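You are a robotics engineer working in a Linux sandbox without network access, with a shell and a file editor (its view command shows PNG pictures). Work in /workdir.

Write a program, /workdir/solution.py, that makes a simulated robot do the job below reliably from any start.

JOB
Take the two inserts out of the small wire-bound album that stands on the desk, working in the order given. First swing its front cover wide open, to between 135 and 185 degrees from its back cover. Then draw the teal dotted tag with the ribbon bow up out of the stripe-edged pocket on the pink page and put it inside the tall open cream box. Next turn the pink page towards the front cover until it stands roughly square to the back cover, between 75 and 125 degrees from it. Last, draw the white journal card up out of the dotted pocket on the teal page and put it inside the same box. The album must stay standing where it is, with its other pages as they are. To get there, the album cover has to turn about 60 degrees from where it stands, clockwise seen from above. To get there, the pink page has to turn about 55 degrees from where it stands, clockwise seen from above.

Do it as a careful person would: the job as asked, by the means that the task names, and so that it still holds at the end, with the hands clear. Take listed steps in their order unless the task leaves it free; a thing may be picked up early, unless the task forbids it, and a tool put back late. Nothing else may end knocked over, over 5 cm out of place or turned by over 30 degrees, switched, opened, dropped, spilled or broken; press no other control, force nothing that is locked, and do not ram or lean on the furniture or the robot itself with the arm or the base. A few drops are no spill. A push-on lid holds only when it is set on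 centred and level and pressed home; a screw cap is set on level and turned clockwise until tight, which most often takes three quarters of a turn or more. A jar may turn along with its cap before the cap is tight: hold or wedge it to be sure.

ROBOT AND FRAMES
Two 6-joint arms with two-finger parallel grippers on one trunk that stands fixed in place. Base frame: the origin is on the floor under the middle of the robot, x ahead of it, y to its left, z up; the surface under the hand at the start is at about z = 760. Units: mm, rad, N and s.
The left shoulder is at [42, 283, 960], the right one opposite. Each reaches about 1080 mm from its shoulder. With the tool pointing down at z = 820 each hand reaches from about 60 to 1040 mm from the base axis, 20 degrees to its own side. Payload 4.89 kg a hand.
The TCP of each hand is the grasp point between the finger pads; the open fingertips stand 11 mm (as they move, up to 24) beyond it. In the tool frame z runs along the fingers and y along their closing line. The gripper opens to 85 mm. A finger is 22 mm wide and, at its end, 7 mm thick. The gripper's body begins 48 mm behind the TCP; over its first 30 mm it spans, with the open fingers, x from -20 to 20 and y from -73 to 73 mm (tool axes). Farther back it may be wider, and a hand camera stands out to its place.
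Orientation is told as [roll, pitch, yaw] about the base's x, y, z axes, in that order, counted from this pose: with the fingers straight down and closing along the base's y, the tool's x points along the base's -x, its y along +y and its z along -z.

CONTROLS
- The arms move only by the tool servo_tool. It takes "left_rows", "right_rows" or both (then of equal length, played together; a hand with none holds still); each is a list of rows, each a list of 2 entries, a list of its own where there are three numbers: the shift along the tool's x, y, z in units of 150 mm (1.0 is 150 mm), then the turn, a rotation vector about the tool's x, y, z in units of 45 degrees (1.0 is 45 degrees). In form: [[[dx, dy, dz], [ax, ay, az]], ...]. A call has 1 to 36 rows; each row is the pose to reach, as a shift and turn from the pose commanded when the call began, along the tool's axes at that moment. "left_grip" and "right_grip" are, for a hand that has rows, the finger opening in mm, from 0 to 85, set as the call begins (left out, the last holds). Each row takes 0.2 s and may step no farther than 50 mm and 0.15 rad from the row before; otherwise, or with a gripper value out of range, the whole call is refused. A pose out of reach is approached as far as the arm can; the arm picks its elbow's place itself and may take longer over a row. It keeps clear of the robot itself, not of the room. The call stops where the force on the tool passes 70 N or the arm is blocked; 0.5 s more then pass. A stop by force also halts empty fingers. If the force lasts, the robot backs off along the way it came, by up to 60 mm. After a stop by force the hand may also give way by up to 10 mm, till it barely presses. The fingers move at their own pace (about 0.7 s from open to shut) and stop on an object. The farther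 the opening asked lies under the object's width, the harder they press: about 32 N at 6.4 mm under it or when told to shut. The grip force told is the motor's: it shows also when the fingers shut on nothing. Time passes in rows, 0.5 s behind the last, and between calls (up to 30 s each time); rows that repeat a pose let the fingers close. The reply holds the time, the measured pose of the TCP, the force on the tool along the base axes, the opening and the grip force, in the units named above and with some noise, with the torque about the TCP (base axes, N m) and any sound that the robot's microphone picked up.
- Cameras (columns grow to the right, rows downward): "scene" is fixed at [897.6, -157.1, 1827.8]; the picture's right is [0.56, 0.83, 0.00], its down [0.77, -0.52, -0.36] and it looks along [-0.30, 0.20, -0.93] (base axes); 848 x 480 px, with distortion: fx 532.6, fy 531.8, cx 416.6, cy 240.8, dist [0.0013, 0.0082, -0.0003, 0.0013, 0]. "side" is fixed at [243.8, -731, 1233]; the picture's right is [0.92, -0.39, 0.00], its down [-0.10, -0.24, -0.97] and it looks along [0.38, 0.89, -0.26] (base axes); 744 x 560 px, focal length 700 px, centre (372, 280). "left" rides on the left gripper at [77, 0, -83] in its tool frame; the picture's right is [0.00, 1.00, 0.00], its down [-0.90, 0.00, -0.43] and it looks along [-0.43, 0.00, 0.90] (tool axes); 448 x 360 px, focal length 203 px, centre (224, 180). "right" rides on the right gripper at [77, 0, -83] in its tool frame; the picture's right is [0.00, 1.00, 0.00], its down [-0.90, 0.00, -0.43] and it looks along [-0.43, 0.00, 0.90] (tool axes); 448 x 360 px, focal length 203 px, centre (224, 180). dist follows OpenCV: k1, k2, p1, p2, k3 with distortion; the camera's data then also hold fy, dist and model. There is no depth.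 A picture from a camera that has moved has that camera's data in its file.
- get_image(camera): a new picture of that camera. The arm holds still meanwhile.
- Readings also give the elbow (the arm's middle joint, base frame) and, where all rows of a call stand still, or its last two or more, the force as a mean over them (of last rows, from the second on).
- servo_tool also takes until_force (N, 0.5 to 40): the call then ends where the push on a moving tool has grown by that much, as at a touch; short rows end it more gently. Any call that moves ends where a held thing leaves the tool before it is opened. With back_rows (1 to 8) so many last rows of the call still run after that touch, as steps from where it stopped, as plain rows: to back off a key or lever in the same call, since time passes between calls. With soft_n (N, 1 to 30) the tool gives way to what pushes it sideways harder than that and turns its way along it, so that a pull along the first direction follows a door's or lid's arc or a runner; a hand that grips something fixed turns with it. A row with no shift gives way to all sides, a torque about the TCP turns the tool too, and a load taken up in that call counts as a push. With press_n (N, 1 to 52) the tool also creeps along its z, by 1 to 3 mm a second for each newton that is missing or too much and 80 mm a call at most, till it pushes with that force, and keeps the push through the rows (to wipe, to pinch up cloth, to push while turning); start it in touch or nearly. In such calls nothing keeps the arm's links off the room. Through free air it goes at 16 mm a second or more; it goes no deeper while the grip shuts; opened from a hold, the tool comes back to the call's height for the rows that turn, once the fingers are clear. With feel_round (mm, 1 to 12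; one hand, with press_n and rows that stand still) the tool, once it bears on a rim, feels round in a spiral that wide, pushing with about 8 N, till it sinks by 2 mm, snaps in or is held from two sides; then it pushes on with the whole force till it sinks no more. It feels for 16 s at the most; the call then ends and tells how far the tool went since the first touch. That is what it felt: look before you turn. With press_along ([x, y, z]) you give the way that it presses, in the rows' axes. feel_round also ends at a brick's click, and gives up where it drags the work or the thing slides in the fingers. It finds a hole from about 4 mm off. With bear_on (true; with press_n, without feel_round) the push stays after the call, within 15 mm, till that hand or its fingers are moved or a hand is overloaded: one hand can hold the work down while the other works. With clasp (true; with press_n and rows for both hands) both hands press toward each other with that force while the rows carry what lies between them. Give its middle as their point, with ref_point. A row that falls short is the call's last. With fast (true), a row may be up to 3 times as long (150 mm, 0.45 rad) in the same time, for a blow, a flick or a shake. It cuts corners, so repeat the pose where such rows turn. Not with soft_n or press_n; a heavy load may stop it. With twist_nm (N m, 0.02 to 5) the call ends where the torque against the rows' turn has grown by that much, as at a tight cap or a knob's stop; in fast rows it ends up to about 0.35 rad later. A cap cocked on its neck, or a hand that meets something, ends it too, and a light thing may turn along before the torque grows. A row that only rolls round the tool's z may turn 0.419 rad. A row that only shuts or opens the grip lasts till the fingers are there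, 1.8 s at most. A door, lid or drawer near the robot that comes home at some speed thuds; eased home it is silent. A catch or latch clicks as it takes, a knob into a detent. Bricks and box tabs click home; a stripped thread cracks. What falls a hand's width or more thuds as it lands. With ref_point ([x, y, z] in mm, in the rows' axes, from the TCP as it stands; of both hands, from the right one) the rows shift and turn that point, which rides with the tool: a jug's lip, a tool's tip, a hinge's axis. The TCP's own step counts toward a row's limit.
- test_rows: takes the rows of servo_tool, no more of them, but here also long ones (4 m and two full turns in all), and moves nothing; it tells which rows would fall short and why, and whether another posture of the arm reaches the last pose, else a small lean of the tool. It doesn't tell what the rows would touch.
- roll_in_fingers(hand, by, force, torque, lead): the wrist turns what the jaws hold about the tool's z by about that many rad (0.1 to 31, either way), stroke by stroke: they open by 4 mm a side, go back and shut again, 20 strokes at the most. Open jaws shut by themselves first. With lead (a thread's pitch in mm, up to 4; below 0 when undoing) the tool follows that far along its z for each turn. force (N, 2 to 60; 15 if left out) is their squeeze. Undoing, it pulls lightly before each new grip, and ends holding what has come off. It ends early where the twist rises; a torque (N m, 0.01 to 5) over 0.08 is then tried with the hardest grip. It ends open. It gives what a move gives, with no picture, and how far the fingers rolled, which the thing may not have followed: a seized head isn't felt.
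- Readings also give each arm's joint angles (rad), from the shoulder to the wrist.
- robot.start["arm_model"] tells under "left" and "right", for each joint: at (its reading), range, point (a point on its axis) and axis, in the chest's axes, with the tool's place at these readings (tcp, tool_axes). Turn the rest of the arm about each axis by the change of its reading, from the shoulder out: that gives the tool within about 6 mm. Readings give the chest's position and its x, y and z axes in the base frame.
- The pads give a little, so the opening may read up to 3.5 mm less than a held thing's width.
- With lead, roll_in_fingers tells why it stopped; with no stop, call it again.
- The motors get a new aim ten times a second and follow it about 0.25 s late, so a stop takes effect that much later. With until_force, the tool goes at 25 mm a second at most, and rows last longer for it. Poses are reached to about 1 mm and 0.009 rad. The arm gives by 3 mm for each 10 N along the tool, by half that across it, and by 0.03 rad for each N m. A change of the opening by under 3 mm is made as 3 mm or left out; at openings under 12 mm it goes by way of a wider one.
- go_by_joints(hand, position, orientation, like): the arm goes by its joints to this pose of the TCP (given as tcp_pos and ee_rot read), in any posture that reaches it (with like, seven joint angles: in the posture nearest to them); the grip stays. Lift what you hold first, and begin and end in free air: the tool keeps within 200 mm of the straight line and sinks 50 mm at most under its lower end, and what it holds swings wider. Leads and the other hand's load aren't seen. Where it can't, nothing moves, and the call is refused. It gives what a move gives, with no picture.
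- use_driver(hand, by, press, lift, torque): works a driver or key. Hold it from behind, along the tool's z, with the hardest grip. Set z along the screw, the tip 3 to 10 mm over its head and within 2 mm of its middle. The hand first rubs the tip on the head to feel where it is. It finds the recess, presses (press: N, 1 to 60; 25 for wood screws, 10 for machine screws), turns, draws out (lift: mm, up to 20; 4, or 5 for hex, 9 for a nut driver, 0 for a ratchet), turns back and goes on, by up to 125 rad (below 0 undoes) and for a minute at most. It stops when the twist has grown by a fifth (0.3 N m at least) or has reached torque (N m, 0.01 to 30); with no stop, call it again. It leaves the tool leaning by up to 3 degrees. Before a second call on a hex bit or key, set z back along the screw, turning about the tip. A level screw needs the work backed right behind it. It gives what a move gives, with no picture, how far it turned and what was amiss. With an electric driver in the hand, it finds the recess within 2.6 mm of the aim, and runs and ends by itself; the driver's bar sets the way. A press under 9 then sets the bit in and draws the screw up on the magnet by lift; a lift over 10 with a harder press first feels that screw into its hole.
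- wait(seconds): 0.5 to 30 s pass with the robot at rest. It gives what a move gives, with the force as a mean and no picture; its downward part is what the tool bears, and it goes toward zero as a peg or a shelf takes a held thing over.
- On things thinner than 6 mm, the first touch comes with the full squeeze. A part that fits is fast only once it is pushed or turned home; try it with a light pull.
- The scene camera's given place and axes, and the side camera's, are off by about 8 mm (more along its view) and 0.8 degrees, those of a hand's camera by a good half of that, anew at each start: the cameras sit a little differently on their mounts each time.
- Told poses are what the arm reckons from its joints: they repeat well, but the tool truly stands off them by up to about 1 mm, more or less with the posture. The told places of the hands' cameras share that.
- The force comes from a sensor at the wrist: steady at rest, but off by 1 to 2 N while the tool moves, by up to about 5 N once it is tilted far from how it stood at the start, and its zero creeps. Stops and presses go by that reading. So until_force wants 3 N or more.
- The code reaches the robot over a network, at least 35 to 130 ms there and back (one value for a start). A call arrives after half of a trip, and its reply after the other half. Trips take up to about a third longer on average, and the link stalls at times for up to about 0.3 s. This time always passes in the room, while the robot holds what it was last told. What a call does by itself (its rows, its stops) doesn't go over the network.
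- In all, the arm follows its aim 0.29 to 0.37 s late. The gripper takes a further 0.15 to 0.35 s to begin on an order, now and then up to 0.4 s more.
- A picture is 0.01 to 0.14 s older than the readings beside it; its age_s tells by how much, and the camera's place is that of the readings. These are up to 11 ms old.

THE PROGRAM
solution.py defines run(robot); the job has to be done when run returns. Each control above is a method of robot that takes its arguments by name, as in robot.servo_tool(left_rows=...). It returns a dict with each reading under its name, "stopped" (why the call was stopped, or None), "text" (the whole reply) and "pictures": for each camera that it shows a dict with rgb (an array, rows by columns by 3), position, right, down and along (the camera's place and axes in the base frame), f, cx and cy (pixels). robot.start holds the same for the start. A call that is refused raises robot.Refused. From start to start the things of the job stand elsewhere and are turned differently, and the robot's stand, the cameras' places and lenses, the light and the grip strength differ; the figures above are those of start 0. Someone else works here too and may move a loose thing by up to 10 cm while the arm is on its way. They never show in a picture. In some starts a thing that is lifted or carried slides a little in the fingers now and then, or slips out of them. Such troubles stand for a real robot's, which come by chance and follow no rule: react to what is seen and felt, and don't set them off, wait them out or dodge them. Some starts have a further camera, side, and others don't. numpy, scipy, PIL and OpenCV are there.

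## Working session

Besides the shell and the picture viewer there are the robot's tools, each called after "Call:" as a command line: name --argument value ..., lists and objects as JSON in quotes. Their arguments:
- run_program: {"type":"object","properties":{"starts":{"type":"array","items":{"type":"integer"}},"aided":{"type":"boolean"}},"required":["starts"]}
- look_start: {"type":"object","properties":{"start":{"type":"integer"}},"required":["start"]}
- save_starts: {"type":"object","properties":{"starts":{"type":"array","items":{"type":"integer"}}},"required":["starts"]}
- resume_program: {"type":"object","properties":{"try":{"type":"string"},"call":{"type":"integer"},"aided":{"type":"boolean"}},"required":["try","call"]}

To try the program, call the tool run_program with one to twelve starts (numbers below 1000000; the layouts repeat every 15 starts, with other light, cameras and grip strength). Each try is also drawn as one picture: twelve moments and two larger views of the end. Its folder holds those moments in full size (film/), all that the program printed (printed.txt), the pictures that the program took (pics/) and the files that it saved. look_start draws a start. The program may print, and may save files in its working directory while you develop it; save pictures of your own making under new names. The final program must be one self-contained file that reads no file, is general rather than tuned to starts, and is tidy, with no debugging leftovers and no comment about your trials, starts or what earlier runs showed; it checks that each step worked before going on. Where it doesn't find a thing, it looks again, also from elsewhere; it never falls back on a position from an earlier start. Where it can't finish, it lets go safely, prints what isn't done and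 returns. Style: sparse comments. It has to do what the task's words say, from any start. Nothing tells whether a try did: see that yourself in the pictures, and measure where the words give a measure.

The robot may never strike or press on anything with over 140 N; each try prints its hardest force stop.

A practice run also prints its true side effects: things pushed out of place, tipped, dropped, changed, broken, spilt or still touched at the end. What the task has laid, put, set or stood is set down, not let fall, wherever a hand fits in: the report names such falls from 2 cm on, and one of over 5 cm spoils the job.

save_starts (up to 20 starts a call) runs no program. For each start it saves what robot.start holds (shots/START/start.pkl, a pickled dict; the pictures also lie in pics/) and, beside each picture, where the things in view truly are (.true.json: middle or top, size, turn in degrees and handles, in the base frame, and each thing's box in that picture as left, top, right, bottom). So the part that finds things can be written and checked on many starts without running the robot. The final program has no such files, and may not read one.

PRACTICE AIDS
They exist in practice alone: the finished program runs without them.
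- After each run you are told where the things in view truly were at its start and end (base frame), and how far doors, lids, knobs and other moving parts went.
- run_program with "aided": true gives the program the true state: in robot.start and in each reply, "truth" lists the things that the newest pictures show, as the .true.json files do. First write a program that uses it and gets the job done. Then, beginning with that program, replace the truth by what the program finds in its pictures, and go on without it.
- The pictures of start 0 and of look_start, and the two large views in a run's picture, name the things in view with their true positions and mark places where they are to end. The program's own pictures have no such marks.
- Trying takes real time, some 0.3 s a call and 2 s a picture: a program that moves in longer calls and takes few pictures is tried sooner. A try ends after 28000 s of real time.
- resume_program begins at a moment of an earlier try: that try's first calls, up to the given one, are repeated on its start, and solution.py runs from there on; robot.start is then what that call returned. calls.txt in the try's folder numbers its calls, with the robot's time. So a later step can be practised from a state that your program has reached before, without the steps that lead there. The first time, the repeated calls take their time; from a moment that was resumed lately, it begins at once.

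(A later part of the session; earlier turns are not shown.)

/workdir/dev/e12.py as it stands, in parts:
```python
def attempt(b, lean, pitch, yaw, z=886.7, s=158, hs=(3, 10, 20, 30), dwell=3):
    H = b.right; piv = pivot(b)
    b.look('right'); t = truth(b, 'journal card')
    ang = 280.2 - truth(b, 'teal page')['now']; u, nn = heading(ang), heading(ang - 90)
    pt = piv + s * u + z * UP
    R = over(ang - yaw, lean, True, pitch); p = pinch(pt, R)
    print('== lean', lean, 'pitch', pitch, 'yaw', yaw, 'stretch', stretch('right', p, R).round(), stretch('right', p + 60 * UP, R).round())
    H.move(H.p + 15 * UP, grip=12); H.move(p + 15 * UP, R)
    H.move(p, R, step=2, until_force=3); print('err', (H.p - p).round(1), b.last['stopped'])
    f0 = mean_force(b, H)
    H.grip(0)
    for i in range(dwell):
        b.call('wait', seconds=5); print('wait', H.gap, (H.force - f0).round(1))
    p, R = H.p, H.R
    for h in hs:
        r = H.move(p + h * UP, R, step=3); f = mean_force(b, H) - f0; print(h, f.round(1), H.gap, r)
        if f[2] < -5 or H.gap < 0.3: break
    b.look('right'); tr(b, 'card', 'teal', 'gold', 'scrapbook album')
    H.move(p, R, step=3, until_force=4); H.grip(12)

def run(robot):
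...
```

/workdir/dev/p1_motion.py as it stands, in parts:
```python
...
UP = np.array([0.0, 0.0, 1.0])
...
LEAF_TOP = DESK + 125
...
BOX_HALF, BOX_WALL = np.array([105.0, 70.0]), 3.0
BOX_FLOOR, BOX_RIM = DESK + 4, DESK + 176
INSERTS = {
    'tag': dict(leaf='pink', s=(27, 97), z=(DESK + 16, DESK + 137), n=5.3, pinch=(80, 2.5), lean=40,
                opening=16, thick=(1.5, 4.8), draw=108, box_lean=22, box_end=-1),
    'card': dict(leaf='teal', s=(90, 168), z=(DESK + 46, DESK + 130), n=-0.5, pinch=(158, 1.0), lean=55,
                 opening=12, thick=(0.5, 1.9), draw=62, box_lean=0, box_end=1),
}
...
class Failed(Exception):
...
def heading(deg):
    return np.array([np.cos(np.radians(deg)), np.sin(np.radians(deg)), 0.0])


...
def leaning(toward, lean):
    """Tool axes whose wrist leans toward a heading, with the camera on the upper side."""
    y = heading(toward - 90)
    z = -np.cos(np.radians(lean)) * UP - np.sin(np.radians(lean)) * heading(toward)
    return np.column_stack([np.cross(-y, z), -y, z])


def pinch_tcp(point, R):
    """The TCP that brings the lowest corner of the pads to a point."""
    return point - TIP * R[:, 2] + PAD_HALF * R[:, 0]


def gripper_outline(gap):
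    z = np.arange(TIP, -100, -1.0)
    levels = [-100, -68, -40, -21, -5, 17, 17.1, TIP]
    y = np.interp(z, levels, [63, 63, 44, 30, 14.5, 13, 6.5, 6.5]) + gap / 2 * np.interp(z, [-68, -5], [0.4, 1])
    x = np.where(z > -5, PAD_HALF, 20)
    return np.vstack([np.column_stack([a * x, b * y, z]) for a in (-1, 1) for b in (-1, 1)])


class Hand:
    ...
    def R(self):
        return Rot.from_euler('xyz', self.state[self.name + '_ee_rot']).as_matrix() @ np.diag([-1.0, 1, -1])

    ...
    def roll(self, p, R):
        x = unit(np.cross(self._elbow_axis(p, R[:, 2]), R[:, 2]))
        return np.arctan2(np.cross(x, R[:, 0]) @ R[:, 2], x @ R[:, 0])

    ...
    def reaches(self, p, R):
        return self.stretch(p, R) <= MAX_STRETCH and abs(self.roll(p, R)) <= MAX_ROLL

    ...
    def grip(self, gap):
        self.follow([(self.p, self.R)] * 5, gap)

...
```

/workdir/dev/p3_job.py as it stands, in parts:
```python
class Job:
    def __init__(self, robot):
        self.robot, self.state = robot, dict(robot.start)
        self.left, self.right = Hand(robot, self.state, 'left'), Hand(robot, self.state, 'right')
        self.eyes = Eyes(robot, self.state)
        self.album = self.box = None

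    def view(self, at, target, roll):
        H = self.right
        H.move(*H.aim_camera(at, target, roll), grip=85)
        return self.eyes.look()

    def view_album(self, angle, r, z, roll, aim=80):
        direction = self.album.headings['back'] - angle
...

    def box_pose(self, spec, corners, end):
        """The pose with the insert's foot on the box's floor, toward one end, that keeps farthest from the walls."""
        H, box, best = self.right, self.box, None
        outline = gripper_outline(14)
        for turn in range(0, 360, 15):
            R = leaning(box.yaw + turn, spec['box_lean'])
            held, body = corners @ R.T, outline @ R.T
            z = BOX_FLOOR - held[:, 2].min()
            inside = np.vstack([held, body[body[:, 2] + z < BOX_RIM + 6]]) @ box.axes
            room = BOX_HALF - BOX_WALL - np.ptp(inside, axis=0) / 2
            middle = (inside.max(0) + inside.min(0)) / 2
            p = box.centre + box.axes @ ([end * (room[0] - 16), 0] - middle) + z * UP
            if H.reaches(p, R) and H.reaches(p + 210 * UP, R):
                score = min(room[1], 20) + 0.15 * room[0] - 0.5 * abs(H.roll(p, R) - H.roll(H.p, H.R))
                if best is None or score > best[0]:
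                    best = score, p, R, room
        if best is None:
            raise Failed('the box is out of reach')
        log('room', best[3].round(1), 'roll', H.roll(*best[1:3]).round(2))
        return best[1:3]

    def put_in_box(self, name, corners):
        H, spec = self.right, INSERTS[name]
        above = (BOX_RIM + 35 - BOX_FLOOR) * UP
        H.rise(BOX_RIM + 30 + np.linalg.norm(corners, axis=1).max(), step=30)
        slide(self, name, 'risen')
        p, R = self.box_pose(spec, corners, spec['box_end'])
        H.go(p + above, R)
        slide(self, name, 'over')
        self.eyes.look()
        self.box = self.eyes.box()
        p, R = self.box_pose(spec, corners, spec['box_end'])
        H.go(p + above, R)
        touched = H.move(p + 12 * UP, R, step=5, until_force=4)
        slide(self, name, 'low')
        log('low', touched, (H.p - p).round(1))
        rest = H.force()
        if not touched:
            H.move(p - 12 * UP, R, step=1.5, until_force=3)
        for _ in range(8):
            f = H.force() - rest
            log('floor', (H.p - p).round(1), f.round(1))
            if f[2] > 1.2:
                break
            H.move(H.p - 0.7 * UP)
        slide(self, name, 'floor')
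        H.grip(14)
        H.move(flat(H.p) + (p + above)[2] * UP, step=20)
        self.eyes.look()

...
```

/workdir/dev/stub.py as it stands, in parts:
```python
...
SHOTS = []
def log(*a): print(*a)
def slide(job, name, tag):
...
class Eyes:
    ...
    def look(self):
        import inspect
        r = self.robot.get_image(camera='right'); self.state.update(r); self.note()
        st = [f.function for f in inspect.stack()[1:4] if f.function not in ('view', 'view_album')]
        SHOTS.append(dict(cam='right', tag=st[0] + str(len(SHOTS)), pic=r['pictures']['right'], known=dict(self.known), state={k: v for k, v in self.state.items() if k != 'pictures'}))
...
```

Call:
run_program --starts '[10,8]' --aided true

```text
start 10: the program ran to its end; ended at 223 s after 135 calls; force stops 0; side effects: journal card was let fall 4 cm into its place; picture: runs/019_start10/film.png
truly, at the start (base frame, mm): album cover middle [876.0, 135.0, 822.0], turned to 100.0 degrees (shut 0.0, open 194.0); dotted tag middle [940.0, 80.0, 840.0], turned -125.0 degrees; photo box middle [557.0, -216.0, 848.0], turned 68.0 degrees; pink page middle [925.0, 55.0, 820.0], turned to 45.0 degrees (shut 0.0, open 186.0); journal card middle [987.0, 1.0, 848.0], turned -86.0 degrees
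truly, at the end (base frame, mm): album cover middle [912.0, 208.0, 822.0], turned to 147.7 degrees (shut 0.0, open 194.0); dotted tag middle [548.0, -247.0, 766.0], turned -100.0 degrees; photo box middle [557.0, -216.0, 848.0], turned 68.0 degrees; pink page middle [886.0, 124.0, 820.0], turned to 96.2 degrees (shut 0.0, open 186.0); journal card middle [605.0, -171.0, 765.0], turned -23.0 degrees; teal page middle [986.0, 31.0, 823.0], turned to 6.9 degrees (shut 0.0, open 182.0); gold dotted page middle [997.0, 34.0, 826.0], turned to 2.1 degrees (shut 0.0, open 178.0); scrapbook album middle [994.0, 38.0, 822.0], turned -90.0 degrees; scrapbook layout middle [1105.0, -85.0, 913.0], turned -90.0 degrees; metal table lamp middle [1000.0, 434.0, 1081.0], turned -90.0 degrees; clips drawer middle [1271.0, 10.0, 1009.0], slid to -0.0 (shut 0.0, open 240.0); lamp shade middle [1000.0, 434.0, 1289.0], turned to 0.0 degrees (shut 0.0, open 360.0); lid middle [1046.0, -340.0, 856.0], turned -112.0 degrees; pencil middle [1200.0, 80.0, 1194.0], turned -84.0 degrees; twine drawer middle [1271.0, 10.0, 908.0], slid to 0.0 (shut 0.0, open 240.0); gold drawer middle [1271.0, 10.0, 1109.0], slid to 0.0 (shut 0.0, open 240.0)
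truly, parts that move: album cover turns from 0 (shut) to 194 (open) degrees: 100 at the start, 100 to 148.4 on the way, 147.7 at the end; pink page turns from 0 (shut) to 186 (open) degrees: 45 at the start, 45 to 96.2 on the way, 96.2 at the end; teal page turns from 0 (shut) to 182 (open) degrees: 6.8 at the start, 6.3 to 13.8 on the way, 6.9 at the end; gold dotted page turns from 0 (shut) to 178 (open) degrees: 3.2 at the start, 2.1 to 3.2 on the way, 2.1 at the end; clips drawer slides from 0 (shut) to 240 (open) mm: -0 at the start, -0 to -0 on the way, -0 at the end; gold drawer slides from 0 (shut) to 240 (open) mm: 0 at the start, 0 to 0 on the way, 0 at the end; twine drawer slides from 0 (shut) to 240 (open) mm: 0 at the start, 0 to 0 on the way, 0 at the end; brads drawer slides from 0 (shut) to 240 (open) mm: -0 at the start, -0 to -0 on the way, -0 at the end
k': 0}
   box [557.0, -216.0, 848.0] 68.0
   T [978.0, 130.0, 822.0] {'cover': 100.0, 'pink': 45.0, 'teal': 6.8, 'gold': 3.2, 'back': 0}
   T [977.0, 130.0, 822.0] {'cover': 148.4, 'pink': 45.0, 'teal': 6.6, 'gold': 3.1, 'back': 0}
hold [ 0.2  0.5 -1.1]
   T [977.0, 130.0, 822.0] {'cover': 148.3, 'pink': 45.0, 'teal': 6.6, 'gold': 3.0, 'back': 0}
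tag twist 0 give 0.0
shut 2.5 3.1 [ 0.1  0.7 -0.1]
null -0.64
   slide tag pinched t 65.0 [-28.  -0.  71.] foot 776.0 gap 3.1 
   slide tag drawn t 66.9 [-50.   0.  96.] foot 776.0 gap 0.0 stopped in row 7 (right hand): the held thing left the tool; the commanded pose is now the measured one
   T [977.0, 130.0, 822.0] {'cover': 148.2, 'pink': 47.3, 'teal': 6.5, 'gold': 3.0, 'back': 0}
tag twist 0 give 0.0
shut 2.5 3.1 [ 0.2 -0.3 -0.5]
null -0.52
   slide tag pinched t 84.6 [-29.  -0.  70.] foot 776.0 gap 3.1 
   slide tag drawn t 89.7 [-29.  -0.  70.] foot 883.0 gap 3.1 
   slide tag risen t 91.1 [-29.  -1.  70.] foot 977.0 gap 3.1 
room [51.3 19.9] roll 2.16
   slide tag over t 94.6 [-30.  -1.  70.] foot 972.0 gap 3.1 
   box [557.0, -216.0, 848.0] 68.0
room [51.3 19.9] roll 2.16
   slide tag low t 105.0 [-30.  -2.  70.] foot 776.0 gap 3.1 
low None [-0.2  0.  12.3]
floor [0.3 0.  0.2] [0.6 0.3 0.1]
floor [0.  0.  0.1] [0.6 0.4 2.6]
   slide tag floor t 112.2 [-29.  -1.  70.] foot 764.0 gap 3.1 
   T [977.0, 129.0, 822.0] {'cover': 148.1, 'pink': 50.0, 'teal': 6.3, 'gold': 2.9, 'back': 0}
   T [977.0, 129.0, 822.0] {'cover': 148.1, 'pink': 96.2, 'teal': 6.3, 'gold': 2.8, 'back': 0}
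card twist 15 give 7.0
shut 1.0 2.3 [-0.5 -0.1 -0.5]
shut 1.0 1.3 [-0.2  0.3  0.8]
null -0.21
   slide card pinched t 163.0 [-26.  -0.  69.] foot 806.0 gap 1.3 
   slide card drawn t 166.2 [-27.  -1.  70.] foot 867.0 gap 1.3 
   slide card risen t 167.9 [-26.  -0.  70.] foot 993.0 gap 1.3 
room [45.2 10.7] roll 2.18
   slide card over t 170.6 [-27.  -0.  70.] foot 970.0 gap 1.3 
   box [557.0, -216.0, 848.0] 68.0
room [45.2 10.7] roll 2.18
   slide card low t 180.7 [-27.   0.  69.] foot 777.0 gap 1.3 
low None [-0.5 -0.4 13. ]
floor [-0.1 -0.7  0.5] [-0.5  0.   0.1]
floor [-0.4 -0.6  0.1] [-0.2  0.5  1.2]
floor [-0.4 -0.6  0.1] [-0.3 -0.1  1.1]
floor [-0.4 -0.4  0. ] [-0.2  0.2  3.8]
   slide card floor t 191.8 [-27.   0.  69.] foot 764.0 gap 1.3 
   T [977.0, 129.0, 822.0] {'cover': 147.7, 'pink': 96.2, 'teal': 13.6, 'gold': 2.7, 'back': 0}
   T [977.0, 129.0, 822.0] {'cover': 147.7, 'pink': 96.2, 'teal': 6.9, 'gold': 2.1, 'back': 0}

start 8: the program ran to its end; ended at 174 s after 105 calls; force stops 0; side effects: none; picture: runs/019_start8/film.png
truly, at the start (base frame, mm): album cover middle [776.0, 185.0, 822.0], turned to 100.0 degrees (shut 0.0, open 194.0); dotted tag middle [840.0, 131.0, 840.0], turned -125.0 degrees; photo box middle [640.0, -17.0, 848.0], turned -49.0 degrees; pink page middle [825.0, 106.0, 820.0], turned to 45.0 degrees (shut 0.0, open 186.0); journal card middle [887.0, 51.0, 848.0], turned -86.0 degrees
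truly, at the end (base frame, mm): album cover middle [812.0, 259.0, 822.0], turned to 148.3 degrees (shut 0.0, open 194.0); dotted tag middle [660.0, -23.0, 766.0], turned -114.0 degrees; photo box middle [640.0, -17.0, 848.0], turned -49.0 degrees; pink page middle [786.0, 174.0, 820.0], turned to 96.2 degrees (shut 0.0, open 186.0); journal card middle [679.0, -42.0, 767.0], turned 18.0 degrees; teal page middle [885.0, 82.0, 823.0], turned to 7.1 degrees (shut 0.0, open 182.0); gold dotted page middle [895.0, 84.0, 826.0], turned to 2.8 degrees (shut 0.0, open 178.0); scrapbook album middle [894.0, 88.0, 822.0], turned -90.0 degrees; scrapbook layout middle [1005.0, -35.0, 913.0], turned -90.0 degrees; metal table lamp middle [900.0, 484.0, 1081.0], turned -90.0 degrees; clips drawer middle [1171.0, 61.0, 1009.0], slid to -0.0 (shut 0.0, open 240.0); lamp shade middle [900.0, 484.0, 1289.0], turned to 0.0 degrees (shut 0.0, open 360.0); lid middle [946.0, -290.0, 856.0], turned -112.0 degrees; pencil middle [1100.0, 130.0, 1194.0], turned -84.0 degrees; twine drawer middle [1171.0, 61.0, 908.0], slid to 0.0 (shut 0.0, open 240.0); gold drawer middle [1171.0, 61.0, 1109.0], slid to 0.0 (shut 0.0, open 240.0)
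truly, parts that move: album cover turns from 0 (shut) to 194 (open) degrees: 100 at the start, 100 to 148.3 on the way, 148.3 at the end; pink page turns from 0 (shut) to 186 (open) degrees: 45 at the start, 45 to 96.2 on the way, 96.2 at the end; lamp shade turns from 0 (shut) to 360 (open) degrees: 0 at the start, 0 to 0 on the way, 0 at the end; teal page turns from 0 (shut) to 182 (open) degrees: 6.8 at the start, 6.5 to 7.2 on the way, 7.1 at the end; gold dotted page turns from 0 (shut) to 178 (open) degrees: 3.2 at the start, 2.8 to 3.2 on the way, 2.8 at the end; clips drawer slides from 0 (shut) to 240 (open) mm: -0 at the start, -0 to -0 on the way, -0 at the end; gold drawer slides from 0 (shut) to 240 (open) mm: 0 at the start, 0 to 0 on the way, 0 at the end; twine drawer slides from 0 (shut) to 240 (open) mm: 0 at the start, 0 to 0 on the way, 0 at the end
   T [878.0, 180.0, 822.0] {'cover': 100.0, 'pink': 45.0, 'teal': 6.8, 'gold': 3.2, 'back': 0}
   box [640.0, -17.0, 848.0] -49.0
   T [878.0, 180.0, 822.0] {'cover': 100.0, 'pink': 45.0, 'teal': 6.8, 'gold': 3.2, 'back': 0}
   T [877.0, 180.0, 822.0] {'cover': 148.3, 'pink': 45.0, 'teal': 6.6, 'gold': 3.0, 'back': 0}
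hold [ 0.5 -0.1 -0.9]
   T [877.0, 180.0, 822.0] {'cover': 148.3, 'pink': 45.0, 'teal': 6.5, 'gold': 3.0, 'back': 0}
tag twist 0 give 0.0
shut 2.5 3.3 [0.  0.2 0.9]
null 0.31
   slide tag pinched t 63.2 [-28.  -1.  72.] foot 776.0 gap 3.3 
   slide tag drawn t 68.3 [-28.  -0.  72.] foot 882.0 gap 3.3 
   slide tag risen t 69.8 [-28.  -1.  72.] foot 978.0 gap 3.3 
room [55.1 20.2] roll 2.04
   slide tag over t 71.7 [-29.  -1.  73.] foot 969.0 gap 3.3 
   box [640.0, -17.0, 848.0] -49.0
room [55.1 20.2] roll 2.04
   slide tag low t 82.0 [-27.  -1.  72.] foot 776.0 gap 3.3 
low None [-0.2 -0.3 11.9]
floor [-0.   0.3  0.3] [-0.7 -0.6  0.5]
floor [-0.2  0.2  0.2] [-1.2 -0.6  2.2]
   slide tag floor t 89.2 [-28.  -1.  72.] foot 764.0 gap 3.3 
   T [877.0, 180.0, 822.0] {'cover': 148.3, 'pink': 47.1, 'teal': 6.5, 'gold': 3.0, 'back': 0}
   T [877.0, 180.0, 822.0] {'cover': 148.3, 'pink': 96.2, 'teal': 6.5, 'gold': 2.9, 'back': 0}
card twist 0 give 0.0
shut 1.0 1.1 [-0.2 -0.1 -0.9]
null 0.1
   slide card pinched t 129.8 [-25.  -0.  68.] foot 806.0 gap 1.1 
   slide card drawn t 133.1 [-26.  -0.  69.] foot 868.0 gap 1.1 
   slide card risen t 135.1 [-25.   1.  69.] foot 994.0 gap 1.1 
room [45.9 11.4] roll 2.02
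   slide card over t 137.6 [-25.   0.  68.] foot 970.0 gap 1.1 
   box [640.0, -17.0, 848.0] -49.0
room [45.9 11.4] roll 2.02
   slide card low t 148.1 [-25.  -0.  68.] foot 776.0 gap 1.1 
low None [ 0.5 -0.7 11.6]
floor [-0.4 -0.3  0.1] [ 0.  -0.2 -1.2]
floor [ 0.4 -0.3 -0.2] [0.  0.3 1.8]
   slide card floor t 156.1 [-25.  -1.  68.] foot 764.0 gap 1.1 
   T [877.0, 180.0, 822.0] {'cover': 148.3, 'pink': 96.2, 'teal': 7.1, 'gold': 2.8, 'back': 0}
   T [877.0, 180.0, 822.0] {'cover': 148.3, 'pink': 96.2, 'teal': 7.1, 'gold': 2.8, 'back': 0}
```

```bash
cd /workdir; cat > dev/t5.py <<'E'
exec(open('/workdir/dev/p1_motion.py').read())
def blk(x0,x1,y,z0,z1):
    return np.array([[a,b,c] for a in np.linspace(x0,x1,8) for b in (-y,0,y) for c in np.linspace(z0,z1,8)])
a=np.linspace(0,2*np.pi,16,endpoint=False)
body=np.array([[42*np.cos(t),42*np.sin(t),z] for t in a for z in np.arange(-103,-220,-8)])
G=np.vstack([gripper_outline(12)[::2],blk(-55,-34,22,-84,-123),blk(64,98,22,-86,-120),blk(20,64,15,-100,-120),body])
def corners(name,lean):
    sp=INSERTS[name]; R=leaning(0,lean); p=pinch_tcp(np.array([sp['pinch'][0],0,LEAF_TOP+sp['pinch'][1]]),R)
    return np.array([(np.array([s,0,z])-p)@R for s in sp['s'] for z in sp['z']])
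def clearance(P):
    d=np.abs(P[:,:2])-(BOX_HALF-1.5)
    side=np.where((d<0).all(1),-d.max(1),np.linalg.norm(np.maximum(d,0),axis=1))-1.5
    return np.hypot(np.maximum(side,0),np.maximum(P[:,2]-BOX_RIM,0)).min() if ((d.max(1)<0)|(P[:,2]>BOX_RIM)).all() else -1
def best(name,gl,lean,tilt,yaw):
    C=corners(name,gl); R=Rot.from_euler('z',yaw,degrees=True).as_matrix()@Rot.from_euler('x',tilt,degrees=True).as_matrix()@leaning(0,lean)
    h=C@R.T; z=BOX_FLOOR-h[:,2].min(); P=np.vstack([h,G@R.T])+z*UP; P=P[P[:,2]<BOX_RIM+25]
    ins=P[P[:,2]<BOX_RIM]; m=(ins.max(0)+ins.min(0))/2
    o=max((clearance(P-[m[0]+dx,m[1]+dy,0]),dx,dy) for dx in range(-12,13,3) for dy in range(-9,10,3))
    return o[0], h[:,2].mean()+z-BOX_FLOOR
if __name__=='__main__':
  for name,gl,leans,tilts in (('card',55,(-10,-5,0,5,10,20),(20,25,30,35,40)),('tag',33,(20,25,30,33),(0,3,35,40,45))):
    print(name)
    for lean in leans:
        row=[]
        for tilt in tilts:
            r=[(best(name,gl,lean,tilt,y),y) for y in range(0,180,10)]
            (c,h),y=max(r); row.append(f't{tilt}: h{h:.0f} c{c:.0f} y{y}')
        print('  lean',lean,' | '.join(row))
E
python3 dev/t5.py
```

```text
card
  lean -10 t20: h50 c3 y130 | t25: h48 c0 y140 | t30: h46 c-1 y170 | t35: h43 c-1 y170 | t40: h41 c-1 y170
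  lean -5 t20: h51 c11 y100 | t25: h50 c7 y130 | t30: h47 c1 y130 | t35: h45 c-1 y170 | t40: h42 c-1 y170
  lean 0 t20: h53 c16 y120 | t25: h51 c11 y100 | t30: h49 c1 y120 | t35: h46 c0 y120 | t40: h43 c-1 y170
  lean 5 t20: h53 c13 y110 | t25: h52 c11 y80 | t30: h49 c11 y80 | t35: h47 c-1 y170 | t40: h44 c-1 y170
  lean 10 t20: h54 c11 y70 | t25: h52 c10 y80 | t30: h50 c10 y80 | t35: h47 c10 y80 | t40: h44 c-1 y170
  lean 20 t20: h53 c16 y60 | t25: h51 c13 y60 | t30: h49 c11 y60 | t35: h47 c9 y60 | t40: h43 c-1 y160
tag
  lean 20 t0: h67 c20 y80 | t3: h67 c21 y50 | t35: h55 c3 y80 | t40: h51 c-1 y170 | t45: h47 c-1 y170
  lean 25 t0: h65 c20 y90 | t3: h65 c19 y90 | t35: h53 c1 y50 | t40: h50 c-1 y170 | t45: h46 c-1 y160
  lean 30 t0: h62 c16 y90 | t3: h62 c15 y40 | t35: h51 c0 y70 | t40: h48 c-1 y170 | t45: h44 c-1 y170
  lean 33 t0: h60 c13 y90 | t3: h60 c12 y90 | t35: h50 c-1 y170 | t40: h46 c-1 y170 | t45: h43 c-1 y170
```

```bash
cd /workdir; python3 - <<'E'
s=open('dev/p3_job.py').read()
a=s.index('    def box_pose'); b=s.index('    def put_in_box')
s=s[:a]+'''    def box_pose(self, spec, corners, wall):
        """The pose that stands an insert on the box's floor, tipped toward the wall that lies at the given heading."""
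        H, box, options = self.right, self.box, []
        wall = box.yaw + 90 * np.round((wall - box.yaw) / 90)
        axes = np.column_stack([heading(wall), heading(wall + 90)])
        half = np.abs(axes.T @ box.axes) @ BOX_HALF - BOX_WALL
        tip = Rot.from_rotvec(heading(wall + 90) * np.radians(spec['box_tilt'])).as_matrix()
        for side in (-90, 90):
            R = tip @ leaning(wall + side, spec['box_lean'])
            held, body = corners @ R.T, gripper_outline(12) @ R.T
            z = BOX_FLOOR - held[:, 2].min()
            inside = np.vstack([held, body[body[:, 2] + z < BOX_RIM + 3]]) @ axes
            room = half - np.ptp(inside, axis=0) / 2
            shift = np.array([max(0, room[0] - spec['box_room']), 0]) - (inside.max(0) + inside.min(0)) / 2
            p = box.centre + axes @ shift + z * UP
            if H.reaches(p, R) and H.reaches(p + 205 * UP, R):
                options.append((abs(H.roll(p, R) - 1.2), p, R, room))
        if options: log('room', min(options, key=lambda o: o[0])[3].round(1))
        return min(options, key=lambda o: o[0])[1:3] if options else None

    def choose_wall(self, spec, corners):
        """Both inserts lean against the same wall, an end wall if the arm can manage it."""
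        walls = [self.box.yaw + a for a in (0, 180, 90, 270)]
        for wall in ([] if self.wall is None else [self.wall]) + walls:
            pose = self.box_pose(spec, corners, wall)
            if pose:
                self.wall = wall
                return pose
        raise Failed('the box is out of reach')

'''+s[b:]
s=s.replace("self.box_pose(spec, corners, spec['box_end'])","self.choose_wall(spec, corners)")
s=s.replace("self.album = self.box = None","self.album = self.box = self.wall = None")
s=s.replace("        H.grip(14)\n","        H.grip(12)\n")
s=s.replace("        self.eyes.look()\n\n    def stow","        self.eyes.look(); log('   after', [(t['name'], t['centre'], t['tilt']) for t in self.state['truth'] if t['name'] in ('dotted tag', 'journal card', 'photo box')])\n\n    def stow")
open('dev/p3_job.py','w').write(s)
s=open('dev/p1_motion.py').read()
s=s.replace("lean=40,","lean=35,").replace("box_lean=22, box_end=-1","box_lean=33, box_tilt=4, box_room=12").replace("box_lean=0, box_end=1","box_lean=0, box_tilt=8, box_room=16").replace("pinch=(80, 2.5)","pinch=(82, 2.5)")
open('dev/p1_motion.py','w').write(s)
s=open('dev/stub.py').read()
s=s.replace("def log(*a): print(*a)","_f = open('log.txt', 'w')\ndef print(*a): _f.write(' '.join(map(str, a)) + '\\n'); _f.flush()\nlog = print")
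open('dev/stub.py','w').write(s)
E
cat dev/p1_motion.py dev/p3_job.py dev/stub.py > solution.py
```

```text
(no output)
```

Call:
run_program --starts '[9,14,3]' --aided true

```text
start 9: the program ran to its end; ended at 189 s after 105 calls; force stops 0; side effects: none; picture: runs/020_start9/film.png
truly, at the start (base frame, mm): album cover middle [776.0, 85.0, 822.0], turned to 100.0 degrees (shut 0.0, open 194.0); dotted tag middle [840.0, 30.0, 840.0], turned -125.0 degrees; photo box middle [534.0, -546.0, 848.0], turned 120.0 degrees; pink page middle [825.0, 5.0, 820.0], turned to 45.0 degrees (shut 0.0, open 186.0); journal card middle [887.0, -49.0, 848.0], turned -86.0 degrees; lamp shade middle [900.0, 384.0, 1289.0], turned to 0.0 degrees (shut 0.0, open 360.0)
truly, at the end (base frame, mm): album cover middle [812.0, 159.0, 822.0], turned to 147.9 degrees (shut 0.0, open 194.0); dotted tag middle [531.0, -504.0, 765.0], turned -156.0 degrees; photo box middle [534.0, -546.0, 848.0], turned 120.0 degrees; pink page middle [786.0, 74.0, 820.0], turned to 96.3 degrees (shut 0.0, open 186.0); journal card middle [533.0, -503.0, 767.0], turned 125.0 degrees; teal page middle [886.0, -18.0, 823.0], turned to 6.7 degrees (shut 0.0, open 182.0); gold dotted page middle [896.0, -16.0, 826.0], turned to 2.7 degrees (shut 0.0, open 178.0); scrapbook album middle [894.0, -12.0, 822.0], turned -90.0 degrees; scrapbook layout middle [1005.0, -135.0, 913.0], turned -90.0 degrees; metal table lamp middle [900.0, 384.0, 1081.0], turned -90.0 degrees; clips drawer middle [1171.0, -40.0, 1009.0], slid to -0.0 (shut 0.0, open 240.0); lamp shade middle [900.0, 384.0, 1289.0], turned to 0.0 degrees (shut 0.0, open 360.0); lid middle [946.0, -390.0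, 856.0], turned -112.0 degrees; pencil middle [1100.0, 30.0, 1194.0], turned -84.0 degrees; twine drawer middle [1171.0, -40.0, 908.0], slid to 0.0 (shut 0.0, open 240.0); gold drawer middle [1171.0, -40.0, 1109.0], slid to 0.0 (shut 0.0, open 240.0)
truly, parts that move: album cover turns from 0 (shut) to 194 (open) degrees: 100 at the start, 100 to 148.3 on the way, 147.9 at the end; pink page turns from 0 (shut) to 186 (open) degrees: 45 at the start, 45 to 96.3 on the way, 96.3 at the end; lamp shade turns from 0 (shut) to 360 (open) degrees: 0 at the start, 0 to 0 on the way, 0 at the end; teal page turns from 0 (shut) to 182 (open) degrees: 6.8 at the start, 6.4 to 6.8 on the way, 6.7 at the end; gold dotted page turns from 0 (shut) to 178 (open) degrees: 3.2 at the start, 2.7 to 3.2 on the way, 2.7 at the end; clips drawer slides from 0 (shut) to 240 (open) mm: -0 at the start, -0 to -0 on the way, -0 at the end; gold drawer slides from 0 (shut) to 240 (open) mm: 0 at the start, 0 to 0 on the way, 0 at the end; twine drawer slides from 0 (shut) to 240 (open) mm: 0 at the start, 0 to 0 on the way, 0 at the end

start 14: the program ran to its end; ended at 152 s after 89 calls; force stops 0; side effects: album is still touched; album gold is still touched; album teal is still touched; journal card was dropped, not set down; journal card was let fall 26 cm into its place; picture: runs/020_start14/film.png
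truly, at the start (base frame, mm): album cover middle [876.0, 135.0, 822.0], turned to 100.0 degrees (shut 0.0, open 194.0); dotted tag middle [940.0, 80.0, 840.0], turned -125.0 degrees; photo box middle [540.0, -432.0, 848.0], turned 95.0 degrees; pink page middle [925.0, 55.0, 820.0], turned to 45.0 degrees (shut 0.0, open 186.0); journal card middle [987.0, 1.0, 848.0], turned -86.0 degrees
truly, at the end (base frame, mm): album cover middle [912.0, 209.0, 822.0], turned to 148.1 degrees (shut 0.0, open 194.0); dotted tag middle [523.0, -394.0, 766.0], turned 11.0 degrees; photo box middle [540.0, -432.0, 848.0], turned 95.0 degrees; pink page middle [886.0, 125.0, 820.0], turned to 96.7 degrees (shut 0.0, open 186.0); journal card middle [669.0, -286.0, 761.0], turned 10.0 degrees; scrapbook album middle [994.0, 38.0, 822.0], turned -90.0 degrees; gold dotted page middle [996.0, 34.0, 826.0], turned to 2.9 degrees (shut 0.0, open 178.0); teal page middle [973.0, 31.0, 823.0], turned to 14.6 degrees (shut 0.0, open 182.0); scrapbook layout middle [1105.0, -85.0, 913.0], turned -90.0 degrees; purple drawer middle [1271.0, 173.0, 908.0], slid to 0.0 (shut 0.0, open 240.0); lamp button middle [976.0, 393.0, 789.0], slid to -0.0 (shut 0.0, open 4.0); twine drawer middle [1271.0, 10.0, 908.0], slid to 0.0 (shut 0.0, open 240.0); white drawer middle [1271.0, 173.0, 808.0], slid to 0.0 (shut 0.0, open 240.0); yellow drawer middle [1271.0, 173.0, 1009.0], slid to 0.0 (shut 0.0, open 240.0); tickets drawer middle [1271.0, 10.0, 808.0], slid to 0.0 (shut 0.0, open 240.0); clips drawer middle [1271.0, 10.0, 1009.0], slid to -0.0 (shut 0.0, open 240.0)
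truly, parts that move: album cover turns from 0 (shut) to 194 (open) degrees: 100 at the start, 100 to 148.3 on the way, 148.1 at the end; pink page turns from 0 (shut) to 186 (open) degrees: 45 at the start, 45 to 96.7 on the way, 96.7 at the end; teal page turns from 0 (shut) to 182 (open) degrees: 6.8 at the start, 6.4 to 14.7 on the way, 14.6 at the end; gold dotted page turns from 0 (shut) to 178 (open) degrees: 3.2 at the start, 2.9 to 3.2 on the way, 2.9 at the end; clips drawer slides from 0 (shut) to 240 (open) mm: -0 at the start, -0 to -0 on the way, -0 at the end; gold drawer slides from 0 (shut) to 240 (open) mm: 0 at the start, 0 to 0 on the way, 0 at the end; twine drawer slides from 0 (shut) to 240 (open) mm: 0 at the start, 0 to 0 on the way, 0 at the end; brads drawer slides from 0 (shut) to 240 (open) mm: -0 at the start, -0 to -0 on the way, -0 at the end

start 3: the program ran to its end; ended at 191 s after 113 calls; force stops 0; side effects: none; picture: runs/020_start3/film.png
truly, at the start (base frame, mm): album cover middle [776.0, 135.0, 822.0], turned to 100.0 degrees (shut 0.0, open 194.0); dotted tag middle [840.0, 80.0, 840.0], turned -125.0 degrees; photo box middle [626.0, -67.0, 848.0], turned 155.0 degrees; pink page middle [825.0, 55.0, 820.0], turned to 45.0 degrees (shut 0.0, open 186.0); journal card middle [887.0, 1.0, 848.0], turned -86.0 degrees; lamp shade middle [900.0, 434.0, 1289.0], turned to 0.0 degrees (shut 0.0, open 360.0); metal table lamp middle [900.0, 434.0, 1081.0], turned -90.0 degrees
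truly, at the end (base frame, mm): album cover middle [812.0, 208.0, 822.0], turned to 147.7 degrees (shut 0.0, open 194.0); dotted tag middle [532.0, -20.0, 765.0], turned -121.0 degrees; photo box middle [556.0, -57.0, 848.0], turned 154.0 degrees; pink page middle [786.0, 124.0, 820.0], turned to 96.1 degrees (shut 0.0, open 186.0); journal card middle [523.0, -19.0, 767.0], turned 159.0 degrees; teal page middle [887.0, 32.0, 823.0], turned to 6.4 degrees (shut 0.0, open 182.0); gold dotted page middle [897.0, 34.0, 826.0], turned to 2.5 degrees (shut 0.0, open 178.0); scrapbook album middle [895.0, 38.0, 822.0], turned -90.0 degrees; scrapbook layout middle [1005.0, -85.0, 913.0], turned -90.0 degrees; metal table lamp middle [900.0, 434.0, 1081.0], turned -90.0 degrees; clips drawer middle [1171.0, 10.0, 1009.0], slid to -0.0 (shut 0.0, open 240.0); lamp shade middle [900.0, 434.0, 1289.0], turned to 0.0 degrees (shut 0.0, open 360.0); lid middle [946.0, -340.0, 856.0], turned -112.0 degrees; pencil middle [1100.0, 80.0, 1194.0], turned -84.0 degrees; twine drawer middle [1171.0, 10.0, 908.0], slid to 0.0 (shut 0.0, open 240.0); gold drawer middle [1171.0, 10.0, 1109.0], slid to 0.0 (shut 0.0, open 240.0)
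truly, parts that move: album cover turns from 0 (shut) to 194 (open) degrees: 100 at the start, 100 to 148.1 on the way, 147.7 at the end; pink page turns from 0 (shut) to 186 (open) degrees: 45 at the start, 44.9 to 96.1 on the way, 96.1 at the end; lamp shade turns from 0 (shut) to 360 (open) degrees: 0 at the start, 0 to 0 on the way, 0 at the end; teal page turns from 0 (shut) to 182 (open) degrees: 6.8 at the start, 6.2 to 6.8 on the way, 6.4 at the end; gold dotted page turns from 0 (shut) to 178 (open) degrees: 3.2 at the start, 2.5 to 3.2 on the way, 2.5 at the end; clips drawer slides from 0 (shut) to 240 (open) mm: -0 at the start, -0 to -0 on the way, -0 at the end; gold drawer slides from 0 (shut) to 240 (open) mm: 0 at the start, 0 to 0 on the way, 0 at the end; twine drawer slides from 0 (shut) to 240 (open) mm: 0 at the start, 0 to 0 on the way, 0 at the end
```

```bash
cd /workdir; for d in runs/020*; do echo == $d; grep -v -E "^   T|box \[|risen|pinched" $d/log.txt | cut -c1-170; done
```

```text
== runs/020_start14
hold [ 0.2  0.1 -0.6]
tag twist 0 give 0.0
shut 2.5 3.2 [ 0.3 -0.5  0. ]
null -0.42
   slide tag drawn t 68.3 [-25.  -2.  77.] foot 880.0 gap 3.2 
room [43.9 12.6]
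   slide tag over t 75.4 [-29.   0.  79.] foot 962.0 gap 2.4 
room [43.9 12.6]
   slide tag low t 85.6 [-29.   1.  79.] foot 765.0 gap 2.4 
low None [-0.2 -0.4 12. ]
floor [-0.5 -0.2 10.9] [ 0.4  0.3 -0.1]
floor [ 0.1  0.3 10.5] [-0.1  0.3  1.4]
   slide tag floor t 91.2 [-29.   0.  80.] foot 764.0 gap 2.4 
   after [('dotted tag', [523.0, -394.0, 766.0], 90), ('photo box', [540.0, -432.0, 848.0], 0), ('journal card', [987.0, 1.0, 848.0], 0)]
card twist 15 give 7.0
shut 1.0 2.9 [-0.8 -0.4 -0.2]
shut 1.0 1.3 [ 0.1  0.5 -0.3]
null 1.02
null 0.31
   slide card drawn t 146.9 [-24.  -1.  67.] foot 868.0 gap 1.3 
room [45.7 10.2]
FAILED the right hand did not get where it was sent (stopped in row 14 (right hand): the held thing left the tool; the commanded pose is now the measured one)
== runs/020_start3
hold [-0.2 -0.1 -0.7]
tag twist 0 give 0.0
shut 2.5 3.4 [-0.2  0.2  0.4]
null -2.02
null -0.97
null -0.52
   slide tag drawn t 76.2 [-21.  -1.  75.] foot 884.0 gap 3.0 
room [44.2 12.8]
   slide tag over t 81.0 [-22.  -0.  74.] foot 971.0 gap 3.0 
room [44.2 12.8]
   slide tag low t 91.9 [-22.  -1.  75.] foot 776.0 gap 3.0 
low None [ 0.3 -0.  12.1]
floor [0.1 0.1 0.4] [-0.4  0.1  0.4]
floor [-0.3 -0.  -0. ] [-0.3 -0.1  2.3]
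   slide tag floor t 99.2 [-22.  -1.  75.] foot 764.0 gap 3.0 
   after [('dotted tag', [532.0, -20.0, 765.0], 89), ('photo box', [556.0, -57.0, 848.0], 0), ('journal card', [888.0, 1.0, 848.0], 0)]
card twist 0 give 0.0
shut 1.0 1.1 [-0.6 -0.4  0.7]
null -0.92
null -1.05
null -0.39
   slide card drawn t 149.5 [-26.  -1.  69.] foot 868.0 gap 1.1 
room [46.3 10.3]
   slide card over t 154.1 [-27.  -0.  69.] foot 973.0 gap 1.1 
room [46.3 10.3]
   slide card low t 165.4 [-26.  -0.  69.] foot 776.0 gap 1.1 
low None [ 0.   0.2 12.1]
floor [-0.5  0.2  1.5] [0.3 0.1 0.3]
floor [-0.5  0.3  1.3] [0.3 0.7 2. ]
   slide card floor t 172.8 [-26.   0.  69.] foot 766.0 gap 1.1 
   after [('dotted tag', [532.0, -20.0, 765.0], 89), ('photo box', [556.0, -57.0, 848.0], 0), ('journal card', [523.0, -19.0, 767.0], 90)]
== runs/020_start9
hold [-0.3  0.3 -0.9]
tag twist 0 give 0.0
shut 2.5 3.1 [0.5 0.1 0. ]
null -0.29
   slide tag drawn t 73.7 [-23.   0.  74.] foot 884.0 gap 3.1 
room [43.9 12.9]
   slide tag over t 79.4 [-24.  -1.  74.] foot 972.0 gap 3.1 
room [43.9 12.9]
   slide tag low t 90.1 [-23.  -1.  73.] foot 774.0 gap 3.1 
low None [ 0.1 -0.1 11.1]
floor [-0.1  0.   1.3] [ 0.3  0.3 -0.2]
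floor [ 0.3 -0.7  1.3] [0.2 0.1 2.2]
   slide tag floor t 97.4 [-23.  -2.  74.] foot 764.0 gap 3.1 
   after [('dotted tag', [531.0, -504.0, 765.0], 89), ('photo box', [534.0, -546.0, 848.0], 0), ('journal card', [888.0, -49.0, 848.0], 0)]
card twist 0 give 0.0
shut 1.0 1.2 [ 0.4 -0.3 -0.3]
null 0.29
   slide card drawn t 144.8 [-26.  -0.  68.] foot 868.0 gap 1.2 
room [46.  10.3]
   slide card over t 151.2 [-26.  -0.  68.] foot 974.0 gap 1.2 
room [46.  10.3]
   slide card low t 161.8 [-27.  -0.  68.] foot 777.0 gap 1.2 
low None [ 0.1  0.2 12. ]
floor [-0.   0.2  0.8] [ 0.6 -0.5  0.2]
floor [ 0.3 -0.1  0.7] [ 1.1 -0.2  2.7]
   slide card floor t 169.3 [-27.  -0.  68.] foot 766.0 gap 1.2 
   after [('dotted tag', [531.0, -504.0, 765.0], 89), ('photo box', [534.0, -546.0, 848.0], 0), ('journal card', [533.0, -503.0, 767.0], 90)]
```

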